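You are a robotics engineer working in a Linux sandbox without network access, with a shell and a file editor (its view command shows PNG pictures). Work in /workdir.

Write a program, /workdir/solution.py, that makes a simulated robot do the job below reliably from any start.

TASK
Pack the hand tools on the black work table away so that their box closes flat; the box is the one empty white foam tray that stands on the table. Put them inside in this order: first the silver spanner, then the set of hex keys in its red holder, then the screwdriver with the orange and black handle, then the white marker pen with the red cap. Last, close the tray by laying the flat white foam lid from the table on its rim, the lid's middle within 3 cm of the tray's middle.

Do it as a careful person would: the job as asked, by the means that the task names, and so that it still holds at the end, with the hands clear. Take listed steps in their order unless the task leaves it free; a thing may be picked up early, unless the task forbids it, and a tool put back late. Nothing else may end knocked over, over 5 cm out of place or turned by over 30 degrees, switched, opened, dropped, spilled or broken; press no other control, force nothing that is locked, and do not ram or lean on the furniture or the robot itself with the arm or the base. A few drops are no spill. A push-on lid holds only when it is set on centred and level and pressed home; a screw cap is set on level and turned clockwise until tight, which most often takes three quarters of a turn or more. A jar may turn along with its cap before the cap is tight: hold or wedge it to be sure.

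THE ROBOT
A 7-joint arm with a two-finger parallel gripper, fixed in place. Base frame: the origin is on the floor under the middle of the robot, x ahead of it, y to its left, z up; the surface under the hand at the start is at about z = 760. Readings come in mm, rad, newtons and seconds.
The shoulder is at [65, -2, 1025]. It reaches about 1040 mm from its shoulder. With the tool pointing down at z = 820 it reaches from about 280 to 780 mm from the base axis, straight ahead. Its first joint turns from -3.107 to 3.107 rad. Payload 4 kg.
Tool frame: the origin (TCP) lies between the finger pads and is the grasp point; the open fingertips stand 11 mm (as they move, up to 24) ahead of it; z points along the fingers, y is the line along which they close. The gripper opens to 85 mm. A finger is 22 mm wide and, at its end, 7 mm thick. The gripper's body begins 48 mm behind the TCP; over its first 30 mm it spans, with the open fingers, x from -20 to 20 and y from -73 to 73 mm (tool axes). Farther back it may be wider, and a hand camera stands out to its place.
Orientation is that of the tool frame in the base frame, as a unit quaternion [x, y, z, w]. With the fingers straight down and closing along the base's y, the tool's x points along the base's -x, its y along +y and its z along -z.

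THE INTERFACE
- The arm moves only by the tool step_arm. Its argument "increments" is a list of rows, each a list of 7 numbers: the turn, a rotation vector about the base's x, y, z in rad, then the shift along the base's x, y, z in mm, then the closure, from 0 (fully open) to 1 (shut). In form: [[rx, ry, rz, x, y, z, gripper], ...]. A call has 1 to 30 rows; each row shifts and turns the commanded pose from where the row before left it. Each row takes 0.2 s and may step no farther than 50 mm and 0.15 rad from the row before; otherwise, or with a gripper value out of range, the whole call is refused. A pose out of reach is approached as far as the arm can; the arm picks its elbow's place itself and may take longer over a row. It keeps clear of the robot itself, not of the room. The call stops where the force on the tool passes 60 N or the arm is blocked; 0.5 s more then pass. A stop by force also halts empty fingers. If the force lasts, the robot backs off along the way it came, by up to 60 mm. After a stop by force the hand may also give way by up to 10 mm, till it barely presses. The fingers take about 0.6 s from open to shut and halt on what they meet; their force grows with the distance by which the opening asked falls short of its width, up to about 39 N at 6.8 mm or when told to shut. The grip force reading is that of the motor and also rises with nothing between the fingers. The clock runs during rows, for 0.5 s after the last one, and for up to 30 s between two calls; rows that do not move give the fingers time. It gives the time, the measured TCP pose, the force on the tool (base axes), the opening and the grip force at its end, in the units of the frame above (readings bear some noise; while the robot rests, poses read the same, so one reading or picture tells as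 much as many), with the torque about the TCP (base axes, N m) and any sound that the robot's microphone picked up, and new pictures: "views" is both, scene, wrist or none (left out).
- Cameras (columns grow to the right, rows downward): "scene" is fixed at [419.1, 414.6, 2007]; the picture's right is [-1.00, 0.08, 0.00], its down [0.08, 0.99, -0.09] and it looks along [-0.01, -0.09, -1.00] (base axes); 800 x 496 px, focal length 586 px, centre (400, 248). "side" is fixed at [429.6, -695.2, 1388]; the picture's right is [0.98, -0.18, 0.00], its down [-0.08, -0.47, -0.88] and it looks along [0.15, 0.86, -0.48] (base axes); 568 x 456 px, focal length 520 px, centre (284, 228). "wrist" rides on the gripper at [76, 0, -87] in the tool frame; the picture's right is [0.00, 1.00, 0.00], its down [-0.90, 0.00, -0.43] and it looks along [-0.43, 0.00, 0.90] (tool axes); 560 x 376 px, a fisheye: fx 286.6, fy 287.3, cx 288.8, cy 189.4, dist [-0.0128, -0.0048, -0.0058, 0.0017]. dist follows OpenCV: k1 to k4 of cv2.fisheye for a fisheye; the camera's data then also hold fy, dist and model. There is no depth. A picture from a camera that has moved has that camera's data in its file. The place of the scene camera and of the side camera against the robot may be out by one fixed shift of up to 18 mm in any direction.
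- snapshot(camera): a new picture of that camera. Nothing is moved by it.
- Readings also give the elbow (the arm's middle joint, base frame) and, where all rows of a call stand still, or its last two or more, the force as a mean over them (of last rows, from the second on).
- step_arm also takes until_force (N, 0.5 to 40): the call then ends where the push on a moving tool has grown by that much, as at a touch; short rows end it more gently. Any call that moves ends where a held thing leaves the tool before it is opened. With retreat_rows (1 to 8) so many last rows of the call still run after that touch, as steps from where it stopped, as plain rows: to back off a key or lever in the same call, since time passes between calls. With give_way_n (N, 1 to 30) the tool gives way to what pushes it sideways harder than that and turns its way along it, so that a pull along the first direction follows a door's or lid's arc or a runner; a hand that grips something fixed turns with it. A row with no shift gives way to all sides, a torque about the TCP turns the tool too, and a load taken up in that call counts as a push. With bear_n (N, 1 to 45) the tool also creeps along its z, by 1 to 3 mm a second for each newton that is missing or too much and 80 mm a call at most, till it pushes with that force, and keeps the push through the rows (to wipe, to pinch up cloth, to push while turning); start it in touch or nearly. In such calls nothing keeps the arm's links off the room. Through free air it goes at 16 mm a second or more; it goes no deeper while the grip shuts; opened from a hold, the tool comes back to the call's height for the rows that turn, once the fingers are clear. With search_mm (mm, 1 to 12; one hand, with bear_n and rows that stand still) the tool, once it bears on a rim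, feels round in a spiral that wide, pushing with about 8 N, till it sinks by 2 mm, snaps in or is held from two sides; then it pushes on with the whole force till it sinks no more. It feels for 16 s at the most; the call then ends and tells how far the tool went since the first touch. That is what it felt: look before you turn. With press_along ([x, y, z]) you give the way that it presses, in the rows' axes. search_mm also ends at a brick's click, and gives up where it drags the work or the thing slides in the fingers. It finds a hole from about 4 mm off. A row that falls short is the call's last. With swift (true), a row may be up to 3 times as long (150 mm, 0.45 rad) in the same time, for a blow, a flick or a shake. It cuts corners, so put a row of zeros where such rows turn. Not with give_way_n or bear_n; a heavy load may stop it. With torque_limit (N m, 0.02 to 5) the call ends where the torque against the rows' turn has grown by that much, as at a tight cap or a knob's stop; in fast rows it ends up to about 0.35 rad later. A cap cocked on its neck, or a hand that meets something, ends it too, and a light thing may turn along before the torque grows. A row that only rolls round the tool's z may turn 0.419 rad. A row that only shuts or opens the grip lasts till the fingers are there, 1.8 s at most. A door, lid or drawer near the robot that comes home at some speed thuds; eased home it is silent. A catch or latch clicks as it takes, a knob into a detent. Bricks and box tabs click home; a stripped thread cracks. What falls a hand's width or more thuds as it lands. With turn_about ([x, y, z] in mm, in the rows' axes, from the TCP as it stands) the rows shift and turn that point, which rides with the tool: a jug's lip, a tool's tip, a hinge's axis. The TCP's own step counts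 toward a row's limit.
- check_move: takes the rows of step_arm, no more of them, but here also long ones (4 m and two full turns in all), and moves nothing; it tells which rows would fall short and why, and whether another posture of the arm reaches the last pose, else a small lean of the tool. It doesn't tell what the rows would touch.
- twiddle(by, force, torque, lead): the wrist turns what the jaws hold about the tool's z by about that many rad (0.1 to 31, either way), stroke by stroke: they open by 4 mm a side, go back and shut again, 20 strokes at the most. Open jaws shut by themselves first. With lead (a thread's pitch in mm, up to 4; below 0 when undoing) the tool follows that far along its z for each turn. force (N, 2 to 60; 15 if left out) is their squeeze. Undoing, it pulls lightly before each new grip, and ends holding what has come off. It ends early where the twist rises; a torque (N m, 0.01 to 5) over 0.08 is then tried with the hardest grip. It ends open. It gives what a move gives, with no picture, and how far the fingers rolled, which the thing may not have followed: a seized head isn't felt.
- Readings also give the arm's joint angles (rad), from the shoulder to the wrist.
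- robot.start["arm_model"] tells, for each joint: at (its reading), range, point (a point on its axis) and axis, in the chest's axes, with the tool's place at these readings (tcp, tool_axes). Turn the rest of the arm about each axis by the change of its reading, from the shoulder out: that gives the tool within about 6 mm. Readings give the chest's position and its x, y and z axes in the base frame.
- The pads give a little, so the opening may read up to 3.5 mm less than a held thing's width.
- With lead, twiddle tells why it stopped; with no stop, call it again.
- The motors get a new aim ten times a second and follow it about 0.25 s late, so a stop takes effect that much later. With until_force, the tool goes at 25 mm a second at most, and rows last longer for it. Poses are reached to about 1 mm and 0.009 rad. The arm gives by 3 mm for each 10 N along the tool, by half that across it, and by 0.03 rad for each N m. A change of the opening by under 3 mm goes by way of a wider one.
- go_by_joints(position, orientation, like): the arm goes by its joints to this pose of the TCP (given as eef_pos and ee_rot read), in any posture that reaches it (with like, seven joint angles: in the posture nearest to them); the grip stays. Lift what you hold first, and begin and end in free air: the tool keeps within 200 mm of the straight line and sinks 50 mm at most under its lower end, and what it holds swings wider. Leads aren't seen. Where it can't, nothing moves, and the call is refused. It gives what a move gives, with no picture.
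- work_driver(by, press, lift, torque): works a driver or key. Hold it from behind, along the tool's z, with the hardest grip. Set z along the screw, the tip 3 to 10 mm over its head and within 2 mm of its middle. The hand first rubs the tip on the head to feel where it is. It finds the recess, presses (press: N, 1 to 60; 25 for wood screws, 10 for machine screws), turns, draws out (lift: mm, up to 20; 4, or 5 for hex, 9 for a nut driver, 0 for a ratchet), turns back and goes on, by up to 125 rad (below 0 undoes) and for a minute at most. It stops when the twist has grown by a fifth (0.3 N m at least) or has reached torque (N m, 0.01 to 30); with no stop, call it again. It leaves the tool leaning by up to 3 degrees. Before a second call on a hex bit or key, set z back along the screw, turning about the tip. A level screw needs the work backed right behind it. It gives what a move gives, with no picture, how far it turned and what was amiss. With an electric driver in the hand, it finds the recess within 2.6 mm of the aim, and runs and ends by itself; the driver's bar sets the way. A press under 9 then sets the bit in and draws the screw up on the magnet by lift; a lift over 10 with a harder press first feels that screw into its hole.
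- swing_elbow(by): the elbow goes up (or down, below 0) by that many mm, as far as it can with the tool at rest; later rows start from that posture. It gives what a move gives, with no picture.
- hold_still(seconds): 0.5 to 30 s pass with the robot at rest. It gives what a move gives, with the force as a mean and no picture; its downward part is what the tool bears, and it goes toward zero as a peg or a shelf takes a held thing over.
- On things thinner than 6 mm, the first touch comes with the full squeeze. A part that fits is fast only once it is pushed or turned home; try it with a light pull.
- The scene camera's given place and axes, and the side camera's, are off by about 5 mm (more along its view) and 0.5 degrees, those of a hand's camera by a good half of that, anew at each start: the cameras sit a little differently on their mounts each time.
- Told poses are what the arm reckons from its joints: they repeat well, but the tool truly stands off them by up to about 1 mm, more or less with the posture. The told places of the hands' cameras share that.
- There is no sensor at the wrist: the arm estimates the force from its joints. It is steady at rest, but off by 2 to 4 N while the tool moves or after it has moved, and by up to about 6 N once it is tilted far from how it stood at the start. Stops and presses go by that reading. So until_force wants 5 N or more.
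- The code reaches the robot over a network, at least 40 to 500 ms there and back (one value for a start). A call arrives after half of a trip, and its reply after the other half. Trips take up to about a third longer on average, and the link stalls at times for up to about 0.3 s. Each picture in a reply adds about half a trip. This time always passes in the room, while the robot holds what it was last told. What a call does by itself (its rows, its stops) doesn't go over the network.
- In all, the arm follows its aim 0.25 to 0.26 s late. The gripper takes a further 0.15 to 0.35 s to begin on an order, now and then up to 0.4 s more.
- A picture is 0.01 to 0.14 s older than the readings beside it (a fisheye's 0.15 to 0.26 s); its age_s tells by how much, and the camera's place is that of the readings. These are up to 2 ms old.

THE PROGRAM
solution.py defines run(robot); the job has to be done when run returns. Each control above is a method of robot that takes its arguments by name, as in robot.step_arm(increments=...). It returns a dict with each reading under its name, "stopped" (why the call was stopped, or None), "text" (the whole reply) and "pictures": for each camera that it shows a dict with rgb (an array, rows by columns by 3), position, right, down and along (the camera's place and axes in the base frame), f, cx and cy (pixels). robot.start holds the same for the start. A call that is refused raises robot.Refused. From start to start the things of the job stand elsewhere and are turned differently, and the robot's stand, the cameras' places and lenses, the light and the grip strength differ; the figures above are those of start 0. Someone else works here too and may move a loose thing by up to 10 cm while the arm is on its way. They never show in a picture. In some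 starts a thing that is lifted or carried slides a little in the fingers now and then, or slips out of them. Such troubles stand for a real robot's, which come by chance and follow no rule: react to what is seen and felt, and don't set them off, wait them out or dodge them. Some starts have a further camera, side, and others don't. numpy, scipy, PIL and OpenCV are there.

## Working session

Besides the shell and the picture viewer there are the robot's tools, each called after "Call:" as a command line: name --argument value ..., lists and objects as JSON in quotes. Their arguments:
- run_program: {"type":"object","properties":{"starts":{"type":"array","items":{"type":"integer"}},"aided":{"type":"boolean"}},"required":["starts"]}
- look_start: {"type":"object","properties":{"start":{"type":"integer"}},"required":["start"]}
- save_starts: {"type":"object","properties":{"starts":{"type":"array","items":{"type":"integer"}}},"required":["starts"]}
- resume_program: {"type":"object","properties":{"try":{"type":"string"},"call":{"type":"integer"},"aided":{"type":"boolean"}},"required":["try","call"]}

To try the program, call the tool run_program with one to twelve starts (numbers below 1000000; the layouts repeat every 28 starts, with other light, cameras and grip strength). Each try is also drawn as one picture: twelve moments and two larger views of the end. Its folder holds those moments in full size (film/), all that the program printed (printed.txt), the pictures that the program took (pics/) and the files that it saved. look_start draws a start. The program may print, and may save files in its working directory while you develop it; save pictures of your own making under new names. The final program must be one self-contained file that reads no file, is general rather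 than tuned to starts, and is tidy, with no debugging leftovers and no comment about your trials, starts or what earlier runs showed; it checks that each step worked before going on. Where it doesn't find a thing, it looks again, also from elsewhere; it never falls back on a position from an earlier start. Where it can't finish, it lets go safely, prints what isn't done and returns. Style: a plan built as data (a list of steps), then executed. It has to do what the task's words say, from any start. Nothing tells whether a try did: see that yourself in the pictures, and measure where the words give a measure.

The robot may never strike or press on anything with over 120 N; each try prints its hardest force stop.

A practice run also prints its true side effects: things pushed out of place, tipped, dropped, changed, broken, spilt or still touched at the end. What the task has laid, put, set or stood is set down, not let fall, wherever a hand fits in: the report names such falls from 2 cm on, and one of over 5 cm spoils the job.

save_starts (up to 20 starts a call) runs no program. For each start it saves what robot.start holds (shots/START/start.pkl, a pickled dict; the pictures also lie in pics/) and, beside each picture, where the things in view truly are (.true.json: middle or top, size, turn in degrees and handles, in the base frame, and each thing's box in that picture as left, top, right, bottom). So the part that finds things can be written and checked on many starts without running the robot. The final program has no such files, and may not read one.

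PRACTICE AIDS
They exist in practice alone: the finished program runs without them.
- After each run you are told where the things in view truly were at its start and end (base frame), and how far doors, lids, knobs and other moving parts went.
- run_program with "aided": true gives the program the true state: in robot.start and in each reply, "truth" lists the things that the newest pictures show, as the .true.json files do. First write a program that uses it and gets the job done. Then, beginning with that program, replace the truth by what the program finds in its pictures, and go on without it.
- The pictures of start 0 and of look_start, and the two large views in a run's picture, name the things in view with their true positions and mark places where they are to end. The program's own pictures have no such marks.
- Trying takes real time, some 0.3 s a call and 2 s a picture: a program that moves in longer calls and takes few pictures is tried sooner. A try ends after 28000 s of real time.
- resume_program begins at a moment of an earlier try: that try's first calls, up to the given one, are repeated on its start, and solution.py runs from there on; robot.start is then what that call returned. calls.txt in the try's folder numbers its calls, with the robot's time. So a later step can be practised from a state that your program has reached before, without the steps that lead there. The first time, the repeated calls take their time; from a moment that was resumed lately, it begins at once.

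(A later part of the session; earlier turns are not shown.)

```bash
cd /workdir && wc -l src/*.py && cat mk.sh && cat src/a_head.py src/b_kin.py
```

```text
  198 src/a_head.py
   74 src/b_kin.py
  311 src/c_vis.py
  177 src/d_arm.py
  155 src/e_plan.py
  164 src/f_lid.py
  157 src/g_scout.py
   99 src/h_job.py
  129 src/i_close.py
   33 src/j_run.py
   44 src/z_dev.py
 1541 total
#!/bin/bash
# ./mk.sh dev | final
cd /workdir
cat src/[a-y]_*.py > sol_v.py
if [ "$1" = final ]; then grep -v '#DEV' sol_v.py > solution.py; else cat sol_v.py src/z_dev.py > solution.py; fi
python3 -c "import ast;ast.parse(open('solution.py').read())"
"""Pack four hand tools into the foam tray, in order, and close it with the foam lid.

The tools are found by their colours, taken from above and set down side by side on the
tray's floor.  The lid is wider than the gripper opens, so it is slid over the table's edge,
pinched from the side, laid on the rim and slid to the middle.

Lengths are in mm and angles in rad, in the base frame.  A "place" is (x, y, yaw).
"""
from dataclasses import dataclass, replace
from functools import cached_property, partial
from itertools import product
from typing import Callable

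import cv2
import numpy as np
from scipy import ndimage, optimize
from scipy.spatial.transform import Rotation

UP = np.array([0.0, 0.0, 1.0])
TABLE_Z = 760.0
FOAM_HALF = np.array([200.0, 137.5])    # outline of both the tray and the lid
FOAM_CORNER = 27.0
HOLLOW_HALF = np.array([164.0, 101.5])  # the tray's inside
HOLLOW_CORNER = 20.0
TRAY_FLOOR = 21.0                       # heights above the table
TRAY_LEDGE = 99.0
TRAY_RIM = 110.0
LID_THICK = 26.0
LID_WIDEST = 20.0                       # where its rounded edge shows against the table
WORK_DEPTH = 440.0                      # fixtures stand on the table beyond this, from its near edge
FULL_OPEN = 85.0


class Setback(Exception):
    """A step did not work out; it may be tried again after a fresh look."""


@dataclass(frozen=True)
class Tool:
    """A hand tool in its own frame: x along it, the origin at its middle."""
    name: str
    blocks: tuple       # its shape, as (x from, x to, half width, height)
    grip_x: float       # where it is gripped, near its centre of mass
    grip_width: float
    most_roll: float    # how far the hand may lean to the side as it grips, in degrees
    looks: tuple        # (colour class, patches), a patch being (x from, x to, y from, y to)

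    @property
    def height(self):
        return max(block[3] for block in self.blocks)

    @property
    def discs(self):
        """Its footprint as a row of (x, y, radius)."""
        return np.concatenate([lattice(spread(x0 + half / 2, x1 - half / 2, 18), [0], [half])
                               for x0, x1, half, _ in self.blocks])

    @property
    def corners(self):
        return np.concatenate([lattice([x0, x1], [-half, half], [0, top]) for x0, x1, half, top in self.blocks])


def both_sides(x0, x1, y0, y1):
    return (x0, x1, y0, y1), (x0, x1, -y1, -y0)


SPANNER = Tool(
    "spanner", ((-89, 60, 11, 9), (60, 89, 16, 9)), 3.0, 14.0, 0,
    (("pale", ((-20, 20, -6, 6),)), ("pale", ((-56, -22, -5, 5),)), ("pale", ((22, 56, -7, 7),)),
     ("pale", both_sides(64, 80, 8, 13) + ((58, 64, -7, 7),)),
     ("pale", both_sides(-84, -70, 7, 10) + ((-88, -85, -4, 4), (-66, -54, -5, 5))),
     ("ground", ((-60, 52, 12, 20),)), ("ground", ((-60, 52, -20, -12),)),
     ("ground", ((92, 104, -10, 10), (78, 86, -2, 2))), ("ground", ((-104, -92, -8, 8), (-80, -76, -2, 2))),
     ("not red", ((-90, -30, -8, 8),)), ("not red", ((30, 90, -8, 8),))))
HEX_KEYS = Tool(
    "hex key set", ((-53, 53, 18, 28),), 0.0, 36.0, 20,
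    (("red-framed", ((-18, 18, -17, 17),)), ("red-framed", ((-52, -22, -17, 17),)),
     ("red-framed", ((22, 52, -17, 17),)),
     ("not red", both_sides(-50, 50, 20, 38)), ("not red", ((55, 71, -18, 18), (-71, -55, -18, 18)))))
SCREWDRIVER = Tool(
    "screwdriver", ((-103, 0, 17, 31), (0, 102, 4, 19)), -50.0, 31.0, 30,
    (("orange", ((-99, -89, -11, 11),)), ("orange", ((-24, -4, -12, 12),)),
     ("black", ((-82, -31, -10, 10),)), ("pale", ((6, 80, -1, 1),)),
     ("not orange", both_sides(-24, -4, 17, 23) + both_sides(-99, -89, 19, 25)),
     ("ground", both_sides(8, 80, 8, 12))))
MARKER = Tool(
    "marker pen", ((-68, 68, 10, 19),), 0.0, 18.0, 20,
    (("red", ((20, 42, -7, 7),)), ("red", ((42, 64, -7, 7),)), ("maybe red", ((-66, -62, -5, 5),)),
     ("white", ((-58, -22, -7, 7),)), ("white", ((-22, 14, -7, 7),)),
     ("not red", both_sides(20, 64, 13, 21) + ((71, 79, -8, 8),)),
     ("ground", both_sides(-58, 14, 13, 19))))
TOOLS = (SPANNER, HEX_KEYS, SCREWDRIVER, MARKER)


# ---------------------------------------------------------------- geometry

def wrap(angle, period=2 * np.pi):
    return (angle + period / 2) % period - period / 2


def ramp(value, low, high):
    return np.clip((value - low) / (high - low), 0.0, 1.0)


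def heading(angle):
    return np.stack([np.cos(angle), np.sin(angle)], -1)


def at_height(xy, z):
    xy = np.asarray(xy, float)
    return np.concatenate([xy, np.broadcast_to(z, xy.shape[:-1])[..., None]], -1)


def turn(axis, angle):
    """Rotation matrices about one axis, for an angle or an array of angles."""
    x, y, z = axis
    cross = np.array([[0, -z, y], [z, 0, -x], [-y, x, 0]], float)
    angle = np.asarray(angle, float)[..., None, None]
    return np.eye(3) + np.sin(angle) * cross + (1 - np.cos(angle)) * (cross @ cross)


def spin(xy, angle):
    xy = np.asarray(xy, float)
    c, s = np.cos(angle), np.sin(angle)
    return np.stack([c * xy[..., 0] - s * xy[..., 1], s * xy[..., 0] + c * xy[..., 1]], -1)


def to_world(place, xy):
    return spin(xy, place[..., 2]) + place[..., :2]


def to_local(place, xy):
    return spin(xy - place[..., :2], -place[..., 2])


def lattice(*axes):
    """Every combination of the given values, one to a row."""
    return np.stack(np.meshgrid(*axes, indexing="ij"), -1).reshape(-1, len(axes)).astype(float)


def spread(low, high, step):
    return np.linspace(low, high, int(np.ceil(abs(high - low) / step)) + 1)


def outside(xy, half, corner=0.0):
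    """Signed distance from a rounded rectangle about the origin."""
    over = np.abs(xy) - (np.asarray(half) - corner)
    x, y = over[..., 0], over[..., 1]
    return np.hypot(np.maximum(x, 0), np.maximum(y, 0)) + np.minimum(np.maximum(x, y), 0) - corner


def off_foam(place, xy):
    """How far points lie outside the outline of the tray or the lid at a place."""
    return outside(to_local(place, xy), FOAM_HALF, FOAM_CORNER)


def off_tool(tool, place, xy):
    local = to_local(place, xy)
    return np.min([outside(local - [(x0 + x1) / 2, 0], [(x1 - x0) / 2, half]) for x0, x1, half, _ in tool.blocks], 0)


def foam_outline(step):
    """Points round the foam's outline, and the outward normals there."""
    a, b = FOAM_HALF - FOAM_CORNER
    cores, angles = [], []
    for side, (depth, half) in enumerate([(a, b), (b, a), (a, b), (b, a)]):
        angle = side * np.pi / 2
        along = spread(-half, half, step)
        bend = spread(0, np.pi / 2, step / FOAM_CORNER)[1:-1]
        cores += [spin(lattice([depth], along), angle), spin([depth, half], angle + 0 * bend)]
        angles += [angle + 0 * along, angle + bend]
    normals = heading(np.concatenate(angles))
    return np.concatenate(cores) + FOAM_CORNER * normals, normals


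def fingertip(width):
    """How far the fingertips stand ahead of the TCP at an opening."""
    return 11.0 + 0.925 * (np.sqrt(57.15 ** 2 - (width / 2 - 4.9) ** 2) - 43.0)


def hand_boxes(width):
    """The hand as boxes in the tool frame, (x from, x to, y from, y to, z from, z to)."""
    y, tip = width / 2, fingertip(width)
    finger = [(-11, 11, y, y + 8, tip - 18, tip), (-11, 11, y, y + 15, tip - 40, tip - 18),
              (-19, 19, y, y + 24, tip - 50, tip - 40), (-20, 20, y / 2, y + 32, tip - 66, tip - 50),
              (-20, 20, 0, 73, -100, tip - 66 - 0.3 * (FULL_OPEN - width))]
    other = [(x0, x1, -y1, -y0, z0, z1) for x0, x1, y0, y1, z0, z1 in finger]
    body = [(-56, 40, -38, 38, -140, -75), (62, 102, -16, 16, -120, -79), (-47, 82, -47, 47, -200, -135)]
    return finger + other, body


def hand_points(width, step):
    """Points that fill the hand's boxes, in the tool frame."""
    fingers, body = hand_boxes(width)
    return np.concatenate([lattice(spread(x0, x1, step), spread(y0, y1, step), spread(z0, z1, step))
                           for x0, x1, y0, y1, z0, z1 in fingers + body])


# ---------------------------------------------------------------- the arm's model

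class Kinematics:
    """Forward and inverse kinematics, for many postures at once (one to a row)."""

    def __init__(self, start):
        model, chest = start["arm_model"], np.array(start["chest position"])
        self.at = np.array(model["at"])
        self.low, self.high = np.array(model["range"]).T
        self.points = np.array(model["point"]) + chest
        self.axes = np.array([np.array(axis) / np.linalg.norm(axis) for axis in model["axis"]])
        self.tcp = np.array(model["tcp"]) + chest
        self.tool = Rotation.from_matrix(np.array(model["tool_axes"]).T).as_matrix()
        self.shoulder = np.append(self.points[0, :2], self.points[1, 2])
        self.upper_arm, self.forearm, self.hand = np.linalg.norm(
            np.diff([*self.points[[1, 3, 5]], self.tcp], axis=0), axis=1)

    def forward(self, joints):
        """The TCP, the tool's axes, and a point on each joint's axis with its direction."""
        rot, shift = np.tile(np.eye(3), (len(joints), 1, 1)), np.zeros((len(joints), 3))
        points, axes = [], []
        for point, axis, angle in zip(self.points, self.axes, (joints - self.at).T):
            points.append(rot @ point + shift)
            axes.append(rot @ axis)
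            rot = rot @ turn(axis, angle)
            shift = points[-1] - rot @ point
        return rot @ self.tcp + shift, rot @ self.tool, np.stack(points, 1), np.stack(axes, 1)

    def solve(self, joints, pos, rot, rounds=4):
        """The nearest postures that reach the poses, and the miss before the last round."""
        for _ in range(rounds):
            tcp, tool, points, axes = self.forward(joints)
            twist = 0.5 * np.cross(tool, rot, axis=-2).sum(-1)
            error = np.concatenate([(pos - tcp) / 300, twist], -1)
            jacobian = np.concatenate([np.cross(axes, tcp[:, None] - points) / 300, axes], -1)
            damped = jacobian.swapaxes(1, 2) @ jacobian + 1e-3 * np.eye(6)
            joints = joints + np.clip((jacobian @ np.linalg.solve(damped, error[..., None]))[..., 0], -0.3, 0.3)
        return joints, 300 * np.abs(error).max(-1)

    def wrist(self, pos, rot):
        return pos - self.hand * rot[..., 2]

    def stretch(self, pos, rot):
        """The distance from the shoulder to the wrist at a pose."""
        return np.linalg.norm(self.wrist(pos, rot) - self.shoulder, axis=-1)

    def polar(self, pos):
        """Bearing and distance from the first joint's axis."""
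        x, y = pos[..., 0] - self.shoulder[0], pos[..., 1] - self.shoulder[1]
        return np.arctan2(y, x), np.hypot(x, y)

    def posture(self, pos, rot, swivel=0.0, bend=1.0):
        """Postures for poses: the elbow is swivelled from the top, the wrist bent either way."""
        def zyz(m, sign):
            return (np.arctan2(sign * m[:, 1, 2], sign * m[:, 0, 2]), sign * np.arccos(np.clip(m[:, 2, 2], -1, 1)),
                    np.arctan2(sign * m[:, 2, 1], -sign * m[:, 2, 0]))

        a, b = self.upper_arm, self.forearm
        line = self.wrist(pos, rot) - self.shoulder
        length = np.linalg.norm(line, axis=-1)
        c = np.clip(length, a - b + 1, a + b - 1)
        elbow = np.arccos((c * c - a * a - b * b) / (2 * a * b))
        lean = np.arccos(line[:, 2] / length) - np.arccos((c * c + a * a - b * b) / (2 * a * c))
        upper = (Rotation.from_rotvec(line * (swivel / length)[:, None]).as_matrix()
                 @ turn(UP, np.arctan2(line[:, 1], line[:, 0])) @ turn((0, 1, 0), lean))
        q1, q2, q3 = zyz(upper, np.where((lean < 0) & (swivel == 0), -1.0, 1.0))
        q5, q6, q7 = zyz((upper @ turn((0, 1, 0), elbow)).swapaxes(1, 2) @ rot @ turn(UP, np.pi), bend)
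        return self.solve(np.stack([q1, q2, -q3, elbow, -q5, q6, -q7], -1), pos, rot, 6)

    def margin(self, joints):
        """How far the postures stay from the joints' ends."""
        return np.minimum(joints - self.low, self.high - joints).min(-1)
```

```bash
cd /workdir && cat src/d_arm.py src/e_plan.py
```

```text
# ---------------------------------------------------------------- moving

FINGERS_DOWN = np.diag([1.0, -1.0, -1.0])
CAMERA_ON_TOOL = np.array([76.0, 0.0, -87.0])
SIGHT_ON_TOOL = np.array([-0.3, 0.0, 0.954])    # a line of sight that passes clear of the fingers
FULL_STRETCH = 724.0                            # from the shoulder to the wrist
TRAVEL_Z = TABLE_Z + TRAY_RIM + 65


def downward(yaw, pitch=0.0):
    """Fingers down with the tool's x along yaw, then leant towards that x by pitch."""
    return turn(UP, yaw) @ turn((0, -1, 0), pitch) @ FINGERS_DOWN


def blend(first, second, share):
    return Rotation.from_rotvec(share * Rotation.from_matrix(second @ first.T).as_rotvec()).as_matrix() @ first


def angle_between(first, second):
    return Rotation.from_matrix(second @ first.T).magnitude()


class Arm:
    """Moves of the real arm, each checked against its readings."""

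    def __init__(self, robot):
        self.robot = robot
        self.model = Kinematics(robot.start)
        self.opening = min(robot.start["gripper_width"], FULL_OPEN)
        self.load = None    # corners of what the hand holds, in the tool frame
        self.note(robot.start)

    def note(self, reading):
        self.reading = reading
        self.pos = np.array(reading["eef_pos"], float)
        self.rot = Rotation.from_quat(reading["ee_rot"]).as_matrix()
        self.joints = np.array(reading["joint angles"], float)
        self.width = reading["gripper_width"]

    def view(self, camera):
        if camera == "wrist":
            self.send([[0.0] * 6])
        return View(self.robot.snapshot(camera=camera)["pictures"][camera], self.reading, self.model, self.load)

    def send(self, rows, **options):
        """Run rows of turns and shifts at the present opening; tells whether they were stopped."""
        closure = float(np.clip(1 - self.opening / FULL_OPEN, 0, 1))
        for first in range(0, len(rows), 30):
            batch = [[*map(float, row), closure] for row in rows[first:first + 30]]
            self.note(self.robot.step_arm(increments=batch, **options))
            if self.reading["stopped"]:
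                return True
            if "out of reach" in self.reading["text"]:
                break
        return False

    def rows(self, path, step, turn_step=0.12):
        rows, pos, rot = [], self.pos, self.rot
        for next_pos, next_rot in path:
            twist, shift = Rotation.from_matrix(next_rot @ rot.T).as_rotvec(), next_pos - pos
            count = int(max(np.linalg.norm(shift) / step, np.linalg.norm(twist) / turn_step)) + 1
            rows += [np.append(twist, shift) / count] * count
            pos, rot = next_pos, next_rot
        return rows

    def is_at(self, pos, rot):
        return np.linalg.norm(pos - self.pos) < 7 and angle_between(self.rot, rot) < 0.05

    def follow(self, path, step=40.0):
        if self.send(self.rows(path, step)):
            raise Setback(f"a move was cut short ({self.reading['stopped']})")
        if not self.is_at(*path[-1]):
            self.send([[0.0] * 6] * 2)
            if not self.is_at(*path[-1]):
                raise Setback("a move fell short")

    def move(self, pos, rot=None, step=40.0):
        self.follow([(pos, self.rot if rot is None else rot)], step)

    def feel(self, pos, rot, force=7.0, step=3.0):
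        """Go slowly towards a pose; tells whether something stopped the tool on the way."""
        stopped = self.send(self.rows([(pos, rot)], step), until_force=force)
        if not stopped and not self.is_at(pos, rot):
            raise Setback("a move fell short")
        return stopped

    def grip(self, opening):
        self.opening = opening
        self.send([[0.0] * 6] * 3)

    def elbow_sag(self):
        """How far the elbow is below its highest place for the present pose."""
        highest = self.model.posture(self.pos[None], self.rot[None])[0][0]
        top, now = self.model.forward(np.array([highest, self.joints]))[2][:, 3, 2]
        return float(top - now)

    def raise_elbow(self):
        if self.elbow_sag() > 6:
            self.note(self.robot.swing_elbow(by=self.elbow_sag()))

    def predicts_room(self, path):
        """Whether the model follows a path from the present posture with room at the joints."""
        joints = self.joints[None]
        for pos, rot in path:
            joints, miss = self.model.solve(joints, pos, rot, 5)
            if miss[0] > 2 or self.model.margin(joints)[0] < 0.05:
                return False
        return True

    def arc(self, pos, rot):
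        """A path round the base to a pose; the tool turns the way that keeps the last joint in range."""
        (bearing0, radius0), (bearing1, radius1) = self.model.polar(self.pos), self.model.polar(pos)
        yaw0, yaw1 = (bearing + wrap(np.arctan2(r[1, 0], r[0, 0]) - bearing)
                      for r, bearing in ((self.rot, bearing0), (rot, bearing1)))
        lean0, lean1 = turn(UP, -yaw0) @ self.rot, turn(UP, -yaw1) @ rot
        count = int(max(np.linalg.norm(pos - self.pos) / 33, (abs(yaw1 - yaw0) + angle_between(lean0, lean1)) / 0.11))
        path = []
        for share in np.linspace(0, 1, count + 2)[1:]:
            bearing, radius, z, yaw = (a + share * (b - a) for a, b in (
                (bearing0, bearing1), (radius0, radius1), (self.pos[2], pos[2]), (yaw0, yaw1)))
            path.append((at_height(self.model.shoulder[:2] + radius * heading(bearing), z),
                         turn(UP, yaw) @ blend(lean0, lean1, share)))
        return path

    def rise(self, z):
        """Go up to a height, drawing in where the arm would be stretched out."""
        if self.pos[2] < z - 3:
            pos = at_height(self.pos[:2], z)
            inward = at_height(-heading(self.model.polar(self.model.wrist(pos, self.rot))[0]), 0.0)
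            while self.model.stretch(pos, self.rot) > FULL_STRETCH:
                pos = pos + 3 * inward
            self.move(pos)

    def repose(self, pos, rot, joints):
        """Go to a pose by the joints, in a given posture."""
        self.note(self.robot.go_by_joints(position=pos.tolist(), like=joints.tolist(),
                                          orientation=Rotation.from_matrix(rot).as_quat().tolist()))
        if not self.is_at(pos, rot):
            raise Setback("a move by the joints fell short")

    def travel(self, pos, rot, then=()):
        """Go above the tray's height to a pose with the fingers down, from which the path `then` can follow."""
        self.rise(TRAVEL_Z)
        path = self.arc(pos, rot)
        if self.rot[2, 2] < -0.5 and self.elbow_sag() < 80 and self.predicts_room(path + list(then)):
            self.follow(path)
            return
        bearing = self.model.polar(pos)[0]
        if self.rot[2, 2] > -0.5 or np.linalg.norm(pos - self.pos) > 50:
            self.rise(TRAVEL_Z + 90)
            ready = at_height(self.model.shoulder[:2] + 500 * heading(bearing), TRAVEL_Z + 110), downward(bearing, 0.2)
            self.repose(*ready, self.model.posture(ready[0][None], ready[1][None])[0][0])
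        path = self.arc(pos, rot)
        if self.predicts_room(path + list(then)):
            self.follow(path)
        else:
            self.repose(pos, rot, self.model.posture(pos[None], rot[None])[0][0])

    def look_at(self, point, distance, twist=0.0):
        """A picture of a point from the hand's camera, from as nearly above it as the arm allows."""
        leans = np.radians(np.arange(-15.0, 62.0, 2.0))
        rots = turn(UP, self.model.polar(point)[0]) @ turn((0, -1, 0), leans) @ downward(twist)
        sights = rots @ SIGHT_ON_TOOL
        poses = point - distance * sights - rots @ CAMERA_ON_TOOL
        poses[:, 2] = np.maximum(poses[:, 2], TRAVEL_Z)
        joints, miss = self.model.posture(poses, rots)
        fine = (miss < 2) & (self.model.margin(joints) > 0.2) & (self.model.stretch(poses, rots) < 705)
        if not fine.any():
            raise Setback("a thing lies beyond the arm's reach")
        best = np.argmin(np.where(fine, sights[:, 2], 1))
        self.rise(TRAVEL_Z)
        if self.load is None:
            self.opening = FULL_OPEN
        self.travel(poses[best], rots[best])
        return self.view("wrist")


# ---------------------------------------------------------------- planning for the tools

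TIP_GAP = 2.0       # between the fingertips and the surface
RELEASE_PLAY = 14.0
FORBIDDEN = 1000.0  # the cost of what cannot be done


def shortfall(value, wanted, least):
    """A cost that is zero at the value wanted, rises to one at the least allowed and forbids less."""
    return (np.maximum(wanted - value, 0) / (wanted - least)) ** 2 + FORBIDDEN * (value < least)


@dataclass(frozen=True)
class Grasp:
    """How the hand takes a tool: where along it, which way round, how it leans and how wide it opens."""
    tool: Tool
    x: float
    flip: float
    pitch: float
    roll: float
    opening: float
    cost: float = 0.0

    def pose(self, place, floor):
        """The hand's pose with the tool at a place, the fingertips just off the surface."""
        lean = turn((1, 0, 0), self.roll) @ downward(self.flip, self.pitch)
        tips = np.concatenate([lattice([-11, 11], [-width / 2 - 7, width / 2 + 7], [fingertip(width)])
                               for width in (self.opening, self.tool.grip_width)])
        middle = self.tool.height / 2
        along = (TIP_GAP - (tips @ lean[2]).min() - middle) / lean[2, 2]
        rot = turn(UP, place[..., 2]) @ lean
        return at_height(to_world(place, [self.x, 0]), floor + middle) + along * rot[..., 2], rot

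    def release(self, roll):
        return replace(self, roll=roll, opening=self.tool.grip_width + RELEASE_PLAY)


class Bench:
    """Where things were last seen, and how far points stay from them."""

    def __init__(self):
        self.tray = self.lid = self.edge = None
        self.tools = {}

    def in_hollow(self, xy):
        """How far points lie inside the tray's walls."""
        return -outside(to_local(self.tray, xy), HOLLOW_HALF, HOLLOW_CORNER)

    def depth(self, xy):
        """How far points lie inside the table's near edge."""
        return to_local(self.edge, xy)[..., 1]

    def floor(self, place):
        if self.in_hollow(place[:2]) > 0:
            return TABLE_Z + TRAY_FLOOR
        return TABLE_Z + (LID_THICK if off_foam(self.lid, place[:2]) < 0 else 0.0)

    def gap_to_tray(self, points):
        xy = points[..., :2]
        return np.max([off_foam(self.tray, xy), self.in_hollow(xy), points[..., 2] - TABLE_Z - TRAY_RIM], 0)

    def gap_to_all(self, points, but):
        xy, z = points[..., :2], points[..., 2]
        gaps = [self.gap_to_tray(points), np.maximum(off_foam(self.lid, xy), z - TABLE_Z - LID_THICK)]
        for tool, place in self.tools.items():
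            if tool is not but:
                gaps.append(np.maximum(off_tool(tool, place, xy), z - self.floor(place) - tool.height))
        return np.min(gaps, 0)


def plan_grasps(model, bench, tool):
    """The best grasp of a tool for each way round and each pitch that leaves the hand room."""
    place = bench.tools[tool]
    floor, bearing = bench.floor(place), model.polar(place)[0]
    hands = {play: hand_points(tool.grip_width + play, 20) for play in (32, 22, 14)}
    rolls = np.radians(spread(-tool.most_roll, tool.most_roll, 10))
    grasps = []
    for flip, pitch in product((0.0, np.pi), np.radians([-10, 0, 10, 20, 30, 40])):
        choices = []
        for shift, roll, play in product((0, -10, 10, -20, 20), rolls, hands):
            grasp = Grasp(tool, tool.grip_x + shift, flip, pitch, roll, tool.grip_width + play)
            cost = (shift / 18) ** 2 + (roll / 0.4) ** 2 + ((32 - play) / 22) ** 2 + pitch ** 2 * (1 + (28 / tool.height) ** 2)
            cost += 2 * shortfall(np.pi - abs(wrap(place[2] + flip - bearing)), 2.0, 0.4)
            if choices and cost > choices[-1].cost:
                continue
            pos, rot = grasp.pose(place, floor)
            way_in = pos - np.outer([0, 35, 70], rot[:, 2])
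            cost += 4 * shortfall(bench.gap_to_all(way_in[:, None] + hands[play] @ rot.T, tool).min(), 14, -3)
            cost += shortfall(FULL_STRETCH - model.stretch(at_height(way_in[-1, :2], TRAVEL_Z), rot), 25, 0)
            if cost < (choices[-1].cost if choices else FORBIDDEN):
                choices.append(replace(grasp, cost=float(cost)))
        grasps += choices[-1:]
    return grasps


class Berths:
    """Varied places in the tray where the hand can set a tool down, each with its best grasp and roll."""

    def __init__(self, model, bench, grasps):
        self.tool = tool = grasps[0].tool
        grid = lattice(spread(-140, 140, 14), spread(-78, 78, 13), np.radians(np.arange(0, 360, 10)))
        places = at_height(to_world(bench.tray, grid[:, :2]), grid[:, 2] + bench.tray[2])
        to_wall = bench.in_hollow(to_world(places[:, None], tool.corners[::2, :2])).min(1)
        self.places, to_wall = places[to_wall > 10], to_wall[to_wall > 10]
        most_roll = max(tool.most_roll, 20)
        self.ways = list(product(grasps, np.radians(spread(-most_roll, most_roll, 10))))
        way_costs = np.array([self.effort(model, bench, grasp.release(roll)) for grasp, roll in self.ways])
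        costs = way_costs.min(0) + 2 * shortfall(to_wall, 26, 10)
        for other, place in bench.tools.items():
            if other is not tool and bench.in_hollow(place[:2]) > 0:
                costs += self.crowding(other, place)
        order = np.argsort(costs)[:(costs < FORBIDDEN).sum()]
        _, unlike = np.unique(np.round(self.places[order] / [22, 22, 0.3]), axis=0, return_index=True)
        kept = order[np.sort(unlike)[:600]]
        self.places, self.costs, self.choices = self.places[kept], costs[kept], way_costs.argmin(0)[kept]

    def effort(self, model, bench, grasp):
        """What it costs to reach each place in one way."""
        pos, rot = grasp.pose(self.places, TABLE_Z + TRAY_FLOOR)
        spare = FULL_STRETCH - model.stretch(at_height(pos[:, :2], TRAVEL_Z), rot)
        fine = (spare > 0) & (np.abs(wrap(self.places[:, 2] + grasp.flip - model.polar(pos)[0])) < 2.0)
        gap = np.zeros(len(pos))
        gap[fine] = bench.gap_to_tray(pos[fine, None] + hand_points(grasp.opening, 200) @ rot[fine].swapaxes(1, 2)).min(1)
        return grasp.cost + (grasp.roll / 0.45) ** 2 + shortfall(spare, 20, 0) + 2 * shortfall(gap, 20, 6)

    def crowding(self, other, place):
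        """What each berth costs more with another tool lying at a place."""
        sides = np.array([-1, 1]) * ((self.tool.grip_width + RELEASE_PLAY) / 2 + 2)
        discs = np.concatenate([self.tool.discs, lattice([self.tool.grip_x], sides, [11])])
        gap = (off_tool(other, place, to_world(self.places[:, None], discs[:, :2])) - discs[:, 2]).min(1)
        return (np.maximum(18 - gap, 0) / 8) ** 2


def plan_berth(model, bench, grasps, later):
    """The grasp, roll and place for a tool that also leave good berths for the grasps of later tools."""
    queue = [Berths(model, bench, options) for options in [grasps, *later] if options]
    if not grasps or not len(queue[0].places):
        raise Setback("the hand has no room to take it or to set it down")
    queue = [berths for berths in queue if len(berths.places)]
    clashes = {(i, j): np.array([queue[j].crowding(queue[i].tool, place) for place in queue[i].places])
               for j in range(len(queue)) for i in range(j)}
    clashes.update({(j, i): table.T for (i, j), table in clashes.items()})

    # Many random layouts are improved side by side, one tool at a time.
    chance = np.random.default_rng(0)
    picks = [chance.integers(len(berths.places), size=3000) for berths in queue]
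    for _, (j, berths) in product(range(3), enumerate(queue)):
        costs = berths.costs + sum(clashes[i, j][picks[i]] for i in range(len(queue)) if i != j)
        picks[j][:] = costs.argmin(-1)
    totals = (sum(berths.costs[pick] for berths, pick in zip(queue, picks))
              + sum(table[picks[i], picks[j]] for (i, j), table in clashes.items()) / 2)
    first, best = queue[0], picks[0][totals.argmin()]
    return (*first.ways[first.choices[best]], first.places[best])
```

```bash
cd /workdir && cat src/g_scout.py src/h_job.py
```

```text
# ---------------------------------------------------------------- finding things

TRAY_OUTLINE_Z = TABLE_Z + TRAY_LEDGE, TABLE_Z + 5      # seen from above, seen from the side
LID_OUTLINE_Z = TABLE_Z + LID_WIDEST, TABLE_Z + 3
TRAY_RELIEF = 0.013
GOOD_FIT = 0.7
FAIR_FIT = 0.5


class Scout:
    """Looks for things with the cameras and keeps the bench up to date."""

    def __init__(self, arm, bench):
        self.arm, self.bench = arm, bench
        self.ahead = arm.model.polar(arm.pos)[0]
        self.tray_picture = self.lid_picture = None

    def spot(self, bearing, radius):
        return at_height(self.arm.model.shoulder[:2] + radius * heading(self.ahead + bearing), TABLE_Z)

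    def views(self, radius):
        """The scene camera's picture, and then as many others from elsewhere as are asked for."""
        yield self.arm.view("scene"), self.spot(-0.4, 350)
        for bearing in (0.6, 0.0, -0.6, -1.1, 1.0):
            yield self.arm.look_at(self.spot(bearing, radius), 420), self.spot(bearing, radius)
            yield self.arm.view("scene"), self.spot(-0.4, 350)

    def measure_foam(self, guess, heights):
        """The exact place of the tray or the lid near a guess, by the hand's camera."""
        for twist in (0.0, 0.5):
            view = self.arm.look_at(at_height(guess[:2], heights[0]), TABLE_Z + 430 - heights[0], twist)
            rough, fit = find_foam(view, heights[0], guess, 170)
            if fit < FAIR_FIT:
                return None
            place, support = fit_foam(view, rough, *heights)
            print("foam", place, fit, support, relief(view, place, heights[0]))  #DEV
            if support > 0.75:
                return at_height(place[:2], guess[2] + wrap(place[2] - guess[2], np.pi))
            guess = at_height(rough[:2], guess[2])
        return None

    def locate_foam(self, name, last_seen, heights, hollow):
        if last_seen is not None and (place := self.measure_foam(last_seen, heights)) is not None:
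            return place
        for view, centre in self.views(650):
            guess = None
            for _ in range(2):
                guess, fit = find_foam(view, heights[0], centre, 400 if view.on_hand else 750, guess)
                print("guess", name, guess, fit, guess is not None and relief(view, guess, heights[0]))  #DEV
                if fit > FAIR_FIT and (relief(view, guess, heights[0]) > TRAY_RELIEF) == hollow:
                    if (place := self.measure_foam(guess, heights)) is not None:
                        return place
        raise Setback(f"the {name} is not to be seen")

    def locate_tray(self):
        bench = self.bench
        tray = self.locate_foam("tray", bench.tray, TRAY_OUTLINE_Z, True)
        if bench.tray is not None:
            tray[2] = bench.tray[2] + wrap(tray[2] - bench.tray[2], np.pi)
            for place in bench.tools.values():
                if bench.in_hollow(place[:2]) > 0:
                    place[:] = *to_world(tray, to_local(bench.tray, place[:2])), place[2] + tray[2] - bench.tray[2]
        bench.tray, self.ahead = tray, self.arm.model.polar(tray)[0]
        self.tray_picture = self.arm.view("scene")

    def locate_lid(self):
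        self.bench.lid = self.locate_foam("lid", self.bench.lid, LID_OUTLINE_Z, False)
        self.lid_picture = self.arm.view("scene")

    def locate_stack(self):
        """Measure the lid on the tray; tells whether the picture bears out that it lies there."""
        bench = self.bench
        for twist in (0.0, 0.6):
            view = self.arm.look_at(at_height(bench.tray[:2], LID_ON_RIM_Z), 420, twist)
            lid, tray, stray = fit_stack(view, bench.lid, bench.tray)
            print("stack", lid, tray, stray, relief(view, lid, LID_ON_RIM_Z))  #DEV
            if stray < 2.0 and relief(view, lid, LID_ON_RIM_Z) < TRAY_RELIEF:
                bench.lid, bench.tray = lid, tray
                self.tray_picture = self.lid_picture = self.arm.view("scene")
                return True
        return False

    def locate_edge(self):
        border = np.empty((0, 2))
        for count, bearing in enumerate((-0.5, 0.0, 0.5, -0.8, 0.2), 1):
            view = self.arm.look_at(self.spot(bearing, 540), 400)
            border = np.concatenate([border, floor_border(view)])
            self.bench.edge = find_edge(border)
            print("edge", self.bench.edge)  #DEV
            if self.bench.edge is not None:
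                self.note_tools(view, self.spot(bearing, 540), 380)
                if count >= 3:
                    return
        raise Setback("the table's edge is not to be seen")

    def tray_has_moved(self):
        return has_moved(self.tray_picture, self.arm.view("scene"), self.bench.tray, TRAY_OUTLINE_Z[0])

    def check_lid_unmoved(self, z):
        if has_moved(self.lid_picture, self.arm.view("scene"), self.bench.lid, z):
            raise Setback("the lid is no longer where it was")

    def on_table(self, view, tool, centre, half):
        """The best match for a tool on the table, and its fit."""
        bench = self.bench

        def allowed(xy):
            return (np.abs(bench.depth(xy) - WORK_DEPTH / 2) < WORK_DEPTH / 2 + 30) & (off_foam(bench.tray, xy) > 0)

        top = TopView(view, centre, half, TABLE_Z + tool.height / 2, 1.5 if half < 300 else 2.5)
        return find_tool(top, tool, allowed)

    def on_foam(self, view, tool, centre, half):
        """The best match for a tool in the tray or on the lid, and its fit."""
        bench = self.bench
        top = TopView(view, centre, half, bench.floor(centre) + tool.height / 2, 1.5, on_foam=True)
        return find_tool(top, tool, lambda xy: (bench.in_hollow(xy) > 5) | (off_foam(bench.lid, xy) < -10))

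    def note_tools(self, view, centre, half):
        """Note the tools that show clearly on the table; tells which they are."""
        seen = []
        for tool in TOOLS:
            place, fit = self.on_table(view, tool, centre, half)
            print("  see", tool.name, place, round(fit, 2)) if fit > .45 else 0  #DEV
            if fit > GOOD_FIT:
                self.bench.tools[tool] = place
                seen.append(tool)
        return seen

    def is_near(self, tool, guess):
        point = at_height(guess[:2], TABLE_Z)
        return tool in self.note_tools(self.arm.look_at(point, 290), point, 260)

    def is_on(self, tool, foam):
        """Look for a tool in the tray or on the lid."""
        for twist in (0.0, 0.7):
            view = self.arm.look_at(at_height(foam[:2], TABLE_Z + TRAY_FLOOR), 340, twist)
            place, fit = self.on_foam(view, tool, foam, 250)
            print("  on foam", tool.name, place, round(fit, 2))  #DEV
            if fit > FAIR_FIT:
                self.bench.tools[tool] = place
                return True
        return False

    def locate_tool(self, tool):
        bench = self.bench
        last_seen = bench.tools.pop(tool, None)
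        if last_seen is not None and self.is_near(tool, last_seen):
            return
        for view, centre in self.views(520):
            guess, fit = self.on_table(view, tool, centre, 400 if view.on_hand else 750)
            if fit > FAIR_FIT and self.is_near(tool, guess):
                return
        if not (self.is_on(tool, bench.tray) or self.is_on(tool, bench.lid)):
            raise Setback(f"the {tool.name} is not to be seen")


# ---------------------------------------------------------------- packing the tools

class Packer:
    """Takes the tools from where they lie and sets them down in the tray."""

    def __init__(self, arm, bench, scout):
        self.arm, self.bench, self.scout = arm, bench, scout
        self.held = None

    def plan(self, grasps, tool):
        model, bench = self.arm.model, self.bench
        later = [plan_grasps(model, bench, other) for other in TOOLS[TOOLS.index(tool) + 1:] if other in bench.tools]
        return plan_berth(model, bench, grasps, later)

    def pack(self, tool):
        if self.scout.tray_has_moved():
            self.scout.locate_tray()
        self.scout.locate_tool(tool)
        grasp, roll, berth = self.plan(plan_grasps(self.arm.model, self.bench, tool), tool)
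        print("PLAN", tool.name, grasp.x, np.degrees([grasp.flip, grasp.pitch, grasp.roll, roll]), grasp.opening, berth)  #DEV
        self.pick(grasp)
        for _ in range(4):
            self.carry(grasp.release(roll), berth)
            if not self.scout.tray_has_moved() and self.set_down(grasp.release(roll), berth):
                return
            self.scout.locate_tray()
            _, roll, berth = self.plan([grasp], tool)
        raise Setback("there is no room for it in the tray")

    def check_hold(self):
        if self.arm.width < 0.4 * self.held.tool.grip_width:
            name, self.held, self.arm.load = self.held.tool.name, None, None
            raise Setback(f"the {name} is not between the fingers")

    def pick(self, grasp):
        arm, bench, tool = self.arm, self.bench, grasp.tool
        expected = bench.tools[tool]
        floor = bench.floor(expected)
        pos, rot = grasp.pose(expected, floor)
        hover = pos - 70 * rot[:, 2]
        arm.opening = grasp.opening
        arm.travel(at_height(hover[:2], TRAVEL_Z), rot, [(hover, rot), (pos, rot)])
        arm.move(hover, rot, 25)

        find = self.scout.on_table if floor == TABLE_Z else self.scout.on_foam
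        place, fit = find(arm.view("wrist"), tool, expected, 150)
        print("  hover", place, fit)  #DEV
        if fit < FAIR_FIT or np.linalg.norm(place[:2] - expected[:2]) > 12 or abs(wrap(place[2] - expected[2], np.pi)) > 0.15:
            raise Setback(f"the {tool.name} is no longer where it was")
        place[2] = expected[2] + wrap(place[2] - expected[2], np.pi)
        pos, rot = grasp.pose(place, floor)
        arm.move(pos - (tool.height + 15) * rot[:, 2], rot)
        if arm.feel(pos, rot):
            if arm.pos[2] > pos[2] + 5:
                raise Setback("the fingers met something on the way down")
            arm.move(arm.pos + TIP_GAP * UP)

        arm.grip(0.0)
        self.held = grasp
        arm.load = (at_height(to_world(place, tool.corners[:, :2]), floor + tool.corners[:, 2]) - pos) @ rot
        self.check_hold()
        arm.move(arm.pos - 35 * rot[:, 2], rot, 12)
        self.check_hold()
        arm.rise(TRAVEL_Z)
        self.check_hold()

    def carry(self, grasp, place):
        pos, rot = grasp.pose(place, self.bench.floor(place))
        self.arm.travel(at_height(pos[:2], TRAVEL_Z), rot, [(pos, rot)])
        self.check_hold()

    def set_down(self, grasp, place, leeway=14.0):
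        """Lower the held tool till it is borne and let it go; tells whether it got far enough down."""
        arm = self.arm
        pos, rot = grasp.pose(place, self.bench.floor(place))
        touched = arm.feel(pos, rot, step=5.0)
        self.check_hold()
        if arm.pos[2] > pos[2] + leeway:
            return False
        if touched:
            arm.move(arm.pos + UP)
        arm.grip(max(grasp.opening, arm.width + 10))
        self.held = arm.load = None
        self.bench.tools[grasp.tool] = place.copy()
        arm.move(arm.pos - 35 * rot[:, 2], rot, 12)
        arm.rise(TRAVEL_Z)
        return True

    def is_packed(self, tool):
        return self.scout.is_on(tool, self.bench.tray) or True

    def let_go(self):
        """Put a held tool back where it was taken from."""
        if self.held is not None:
            place = self.bench.tools[self.held.tool]
            self.carry(self.held, place)
            self.set_down(self.held, place, np.inf)
```

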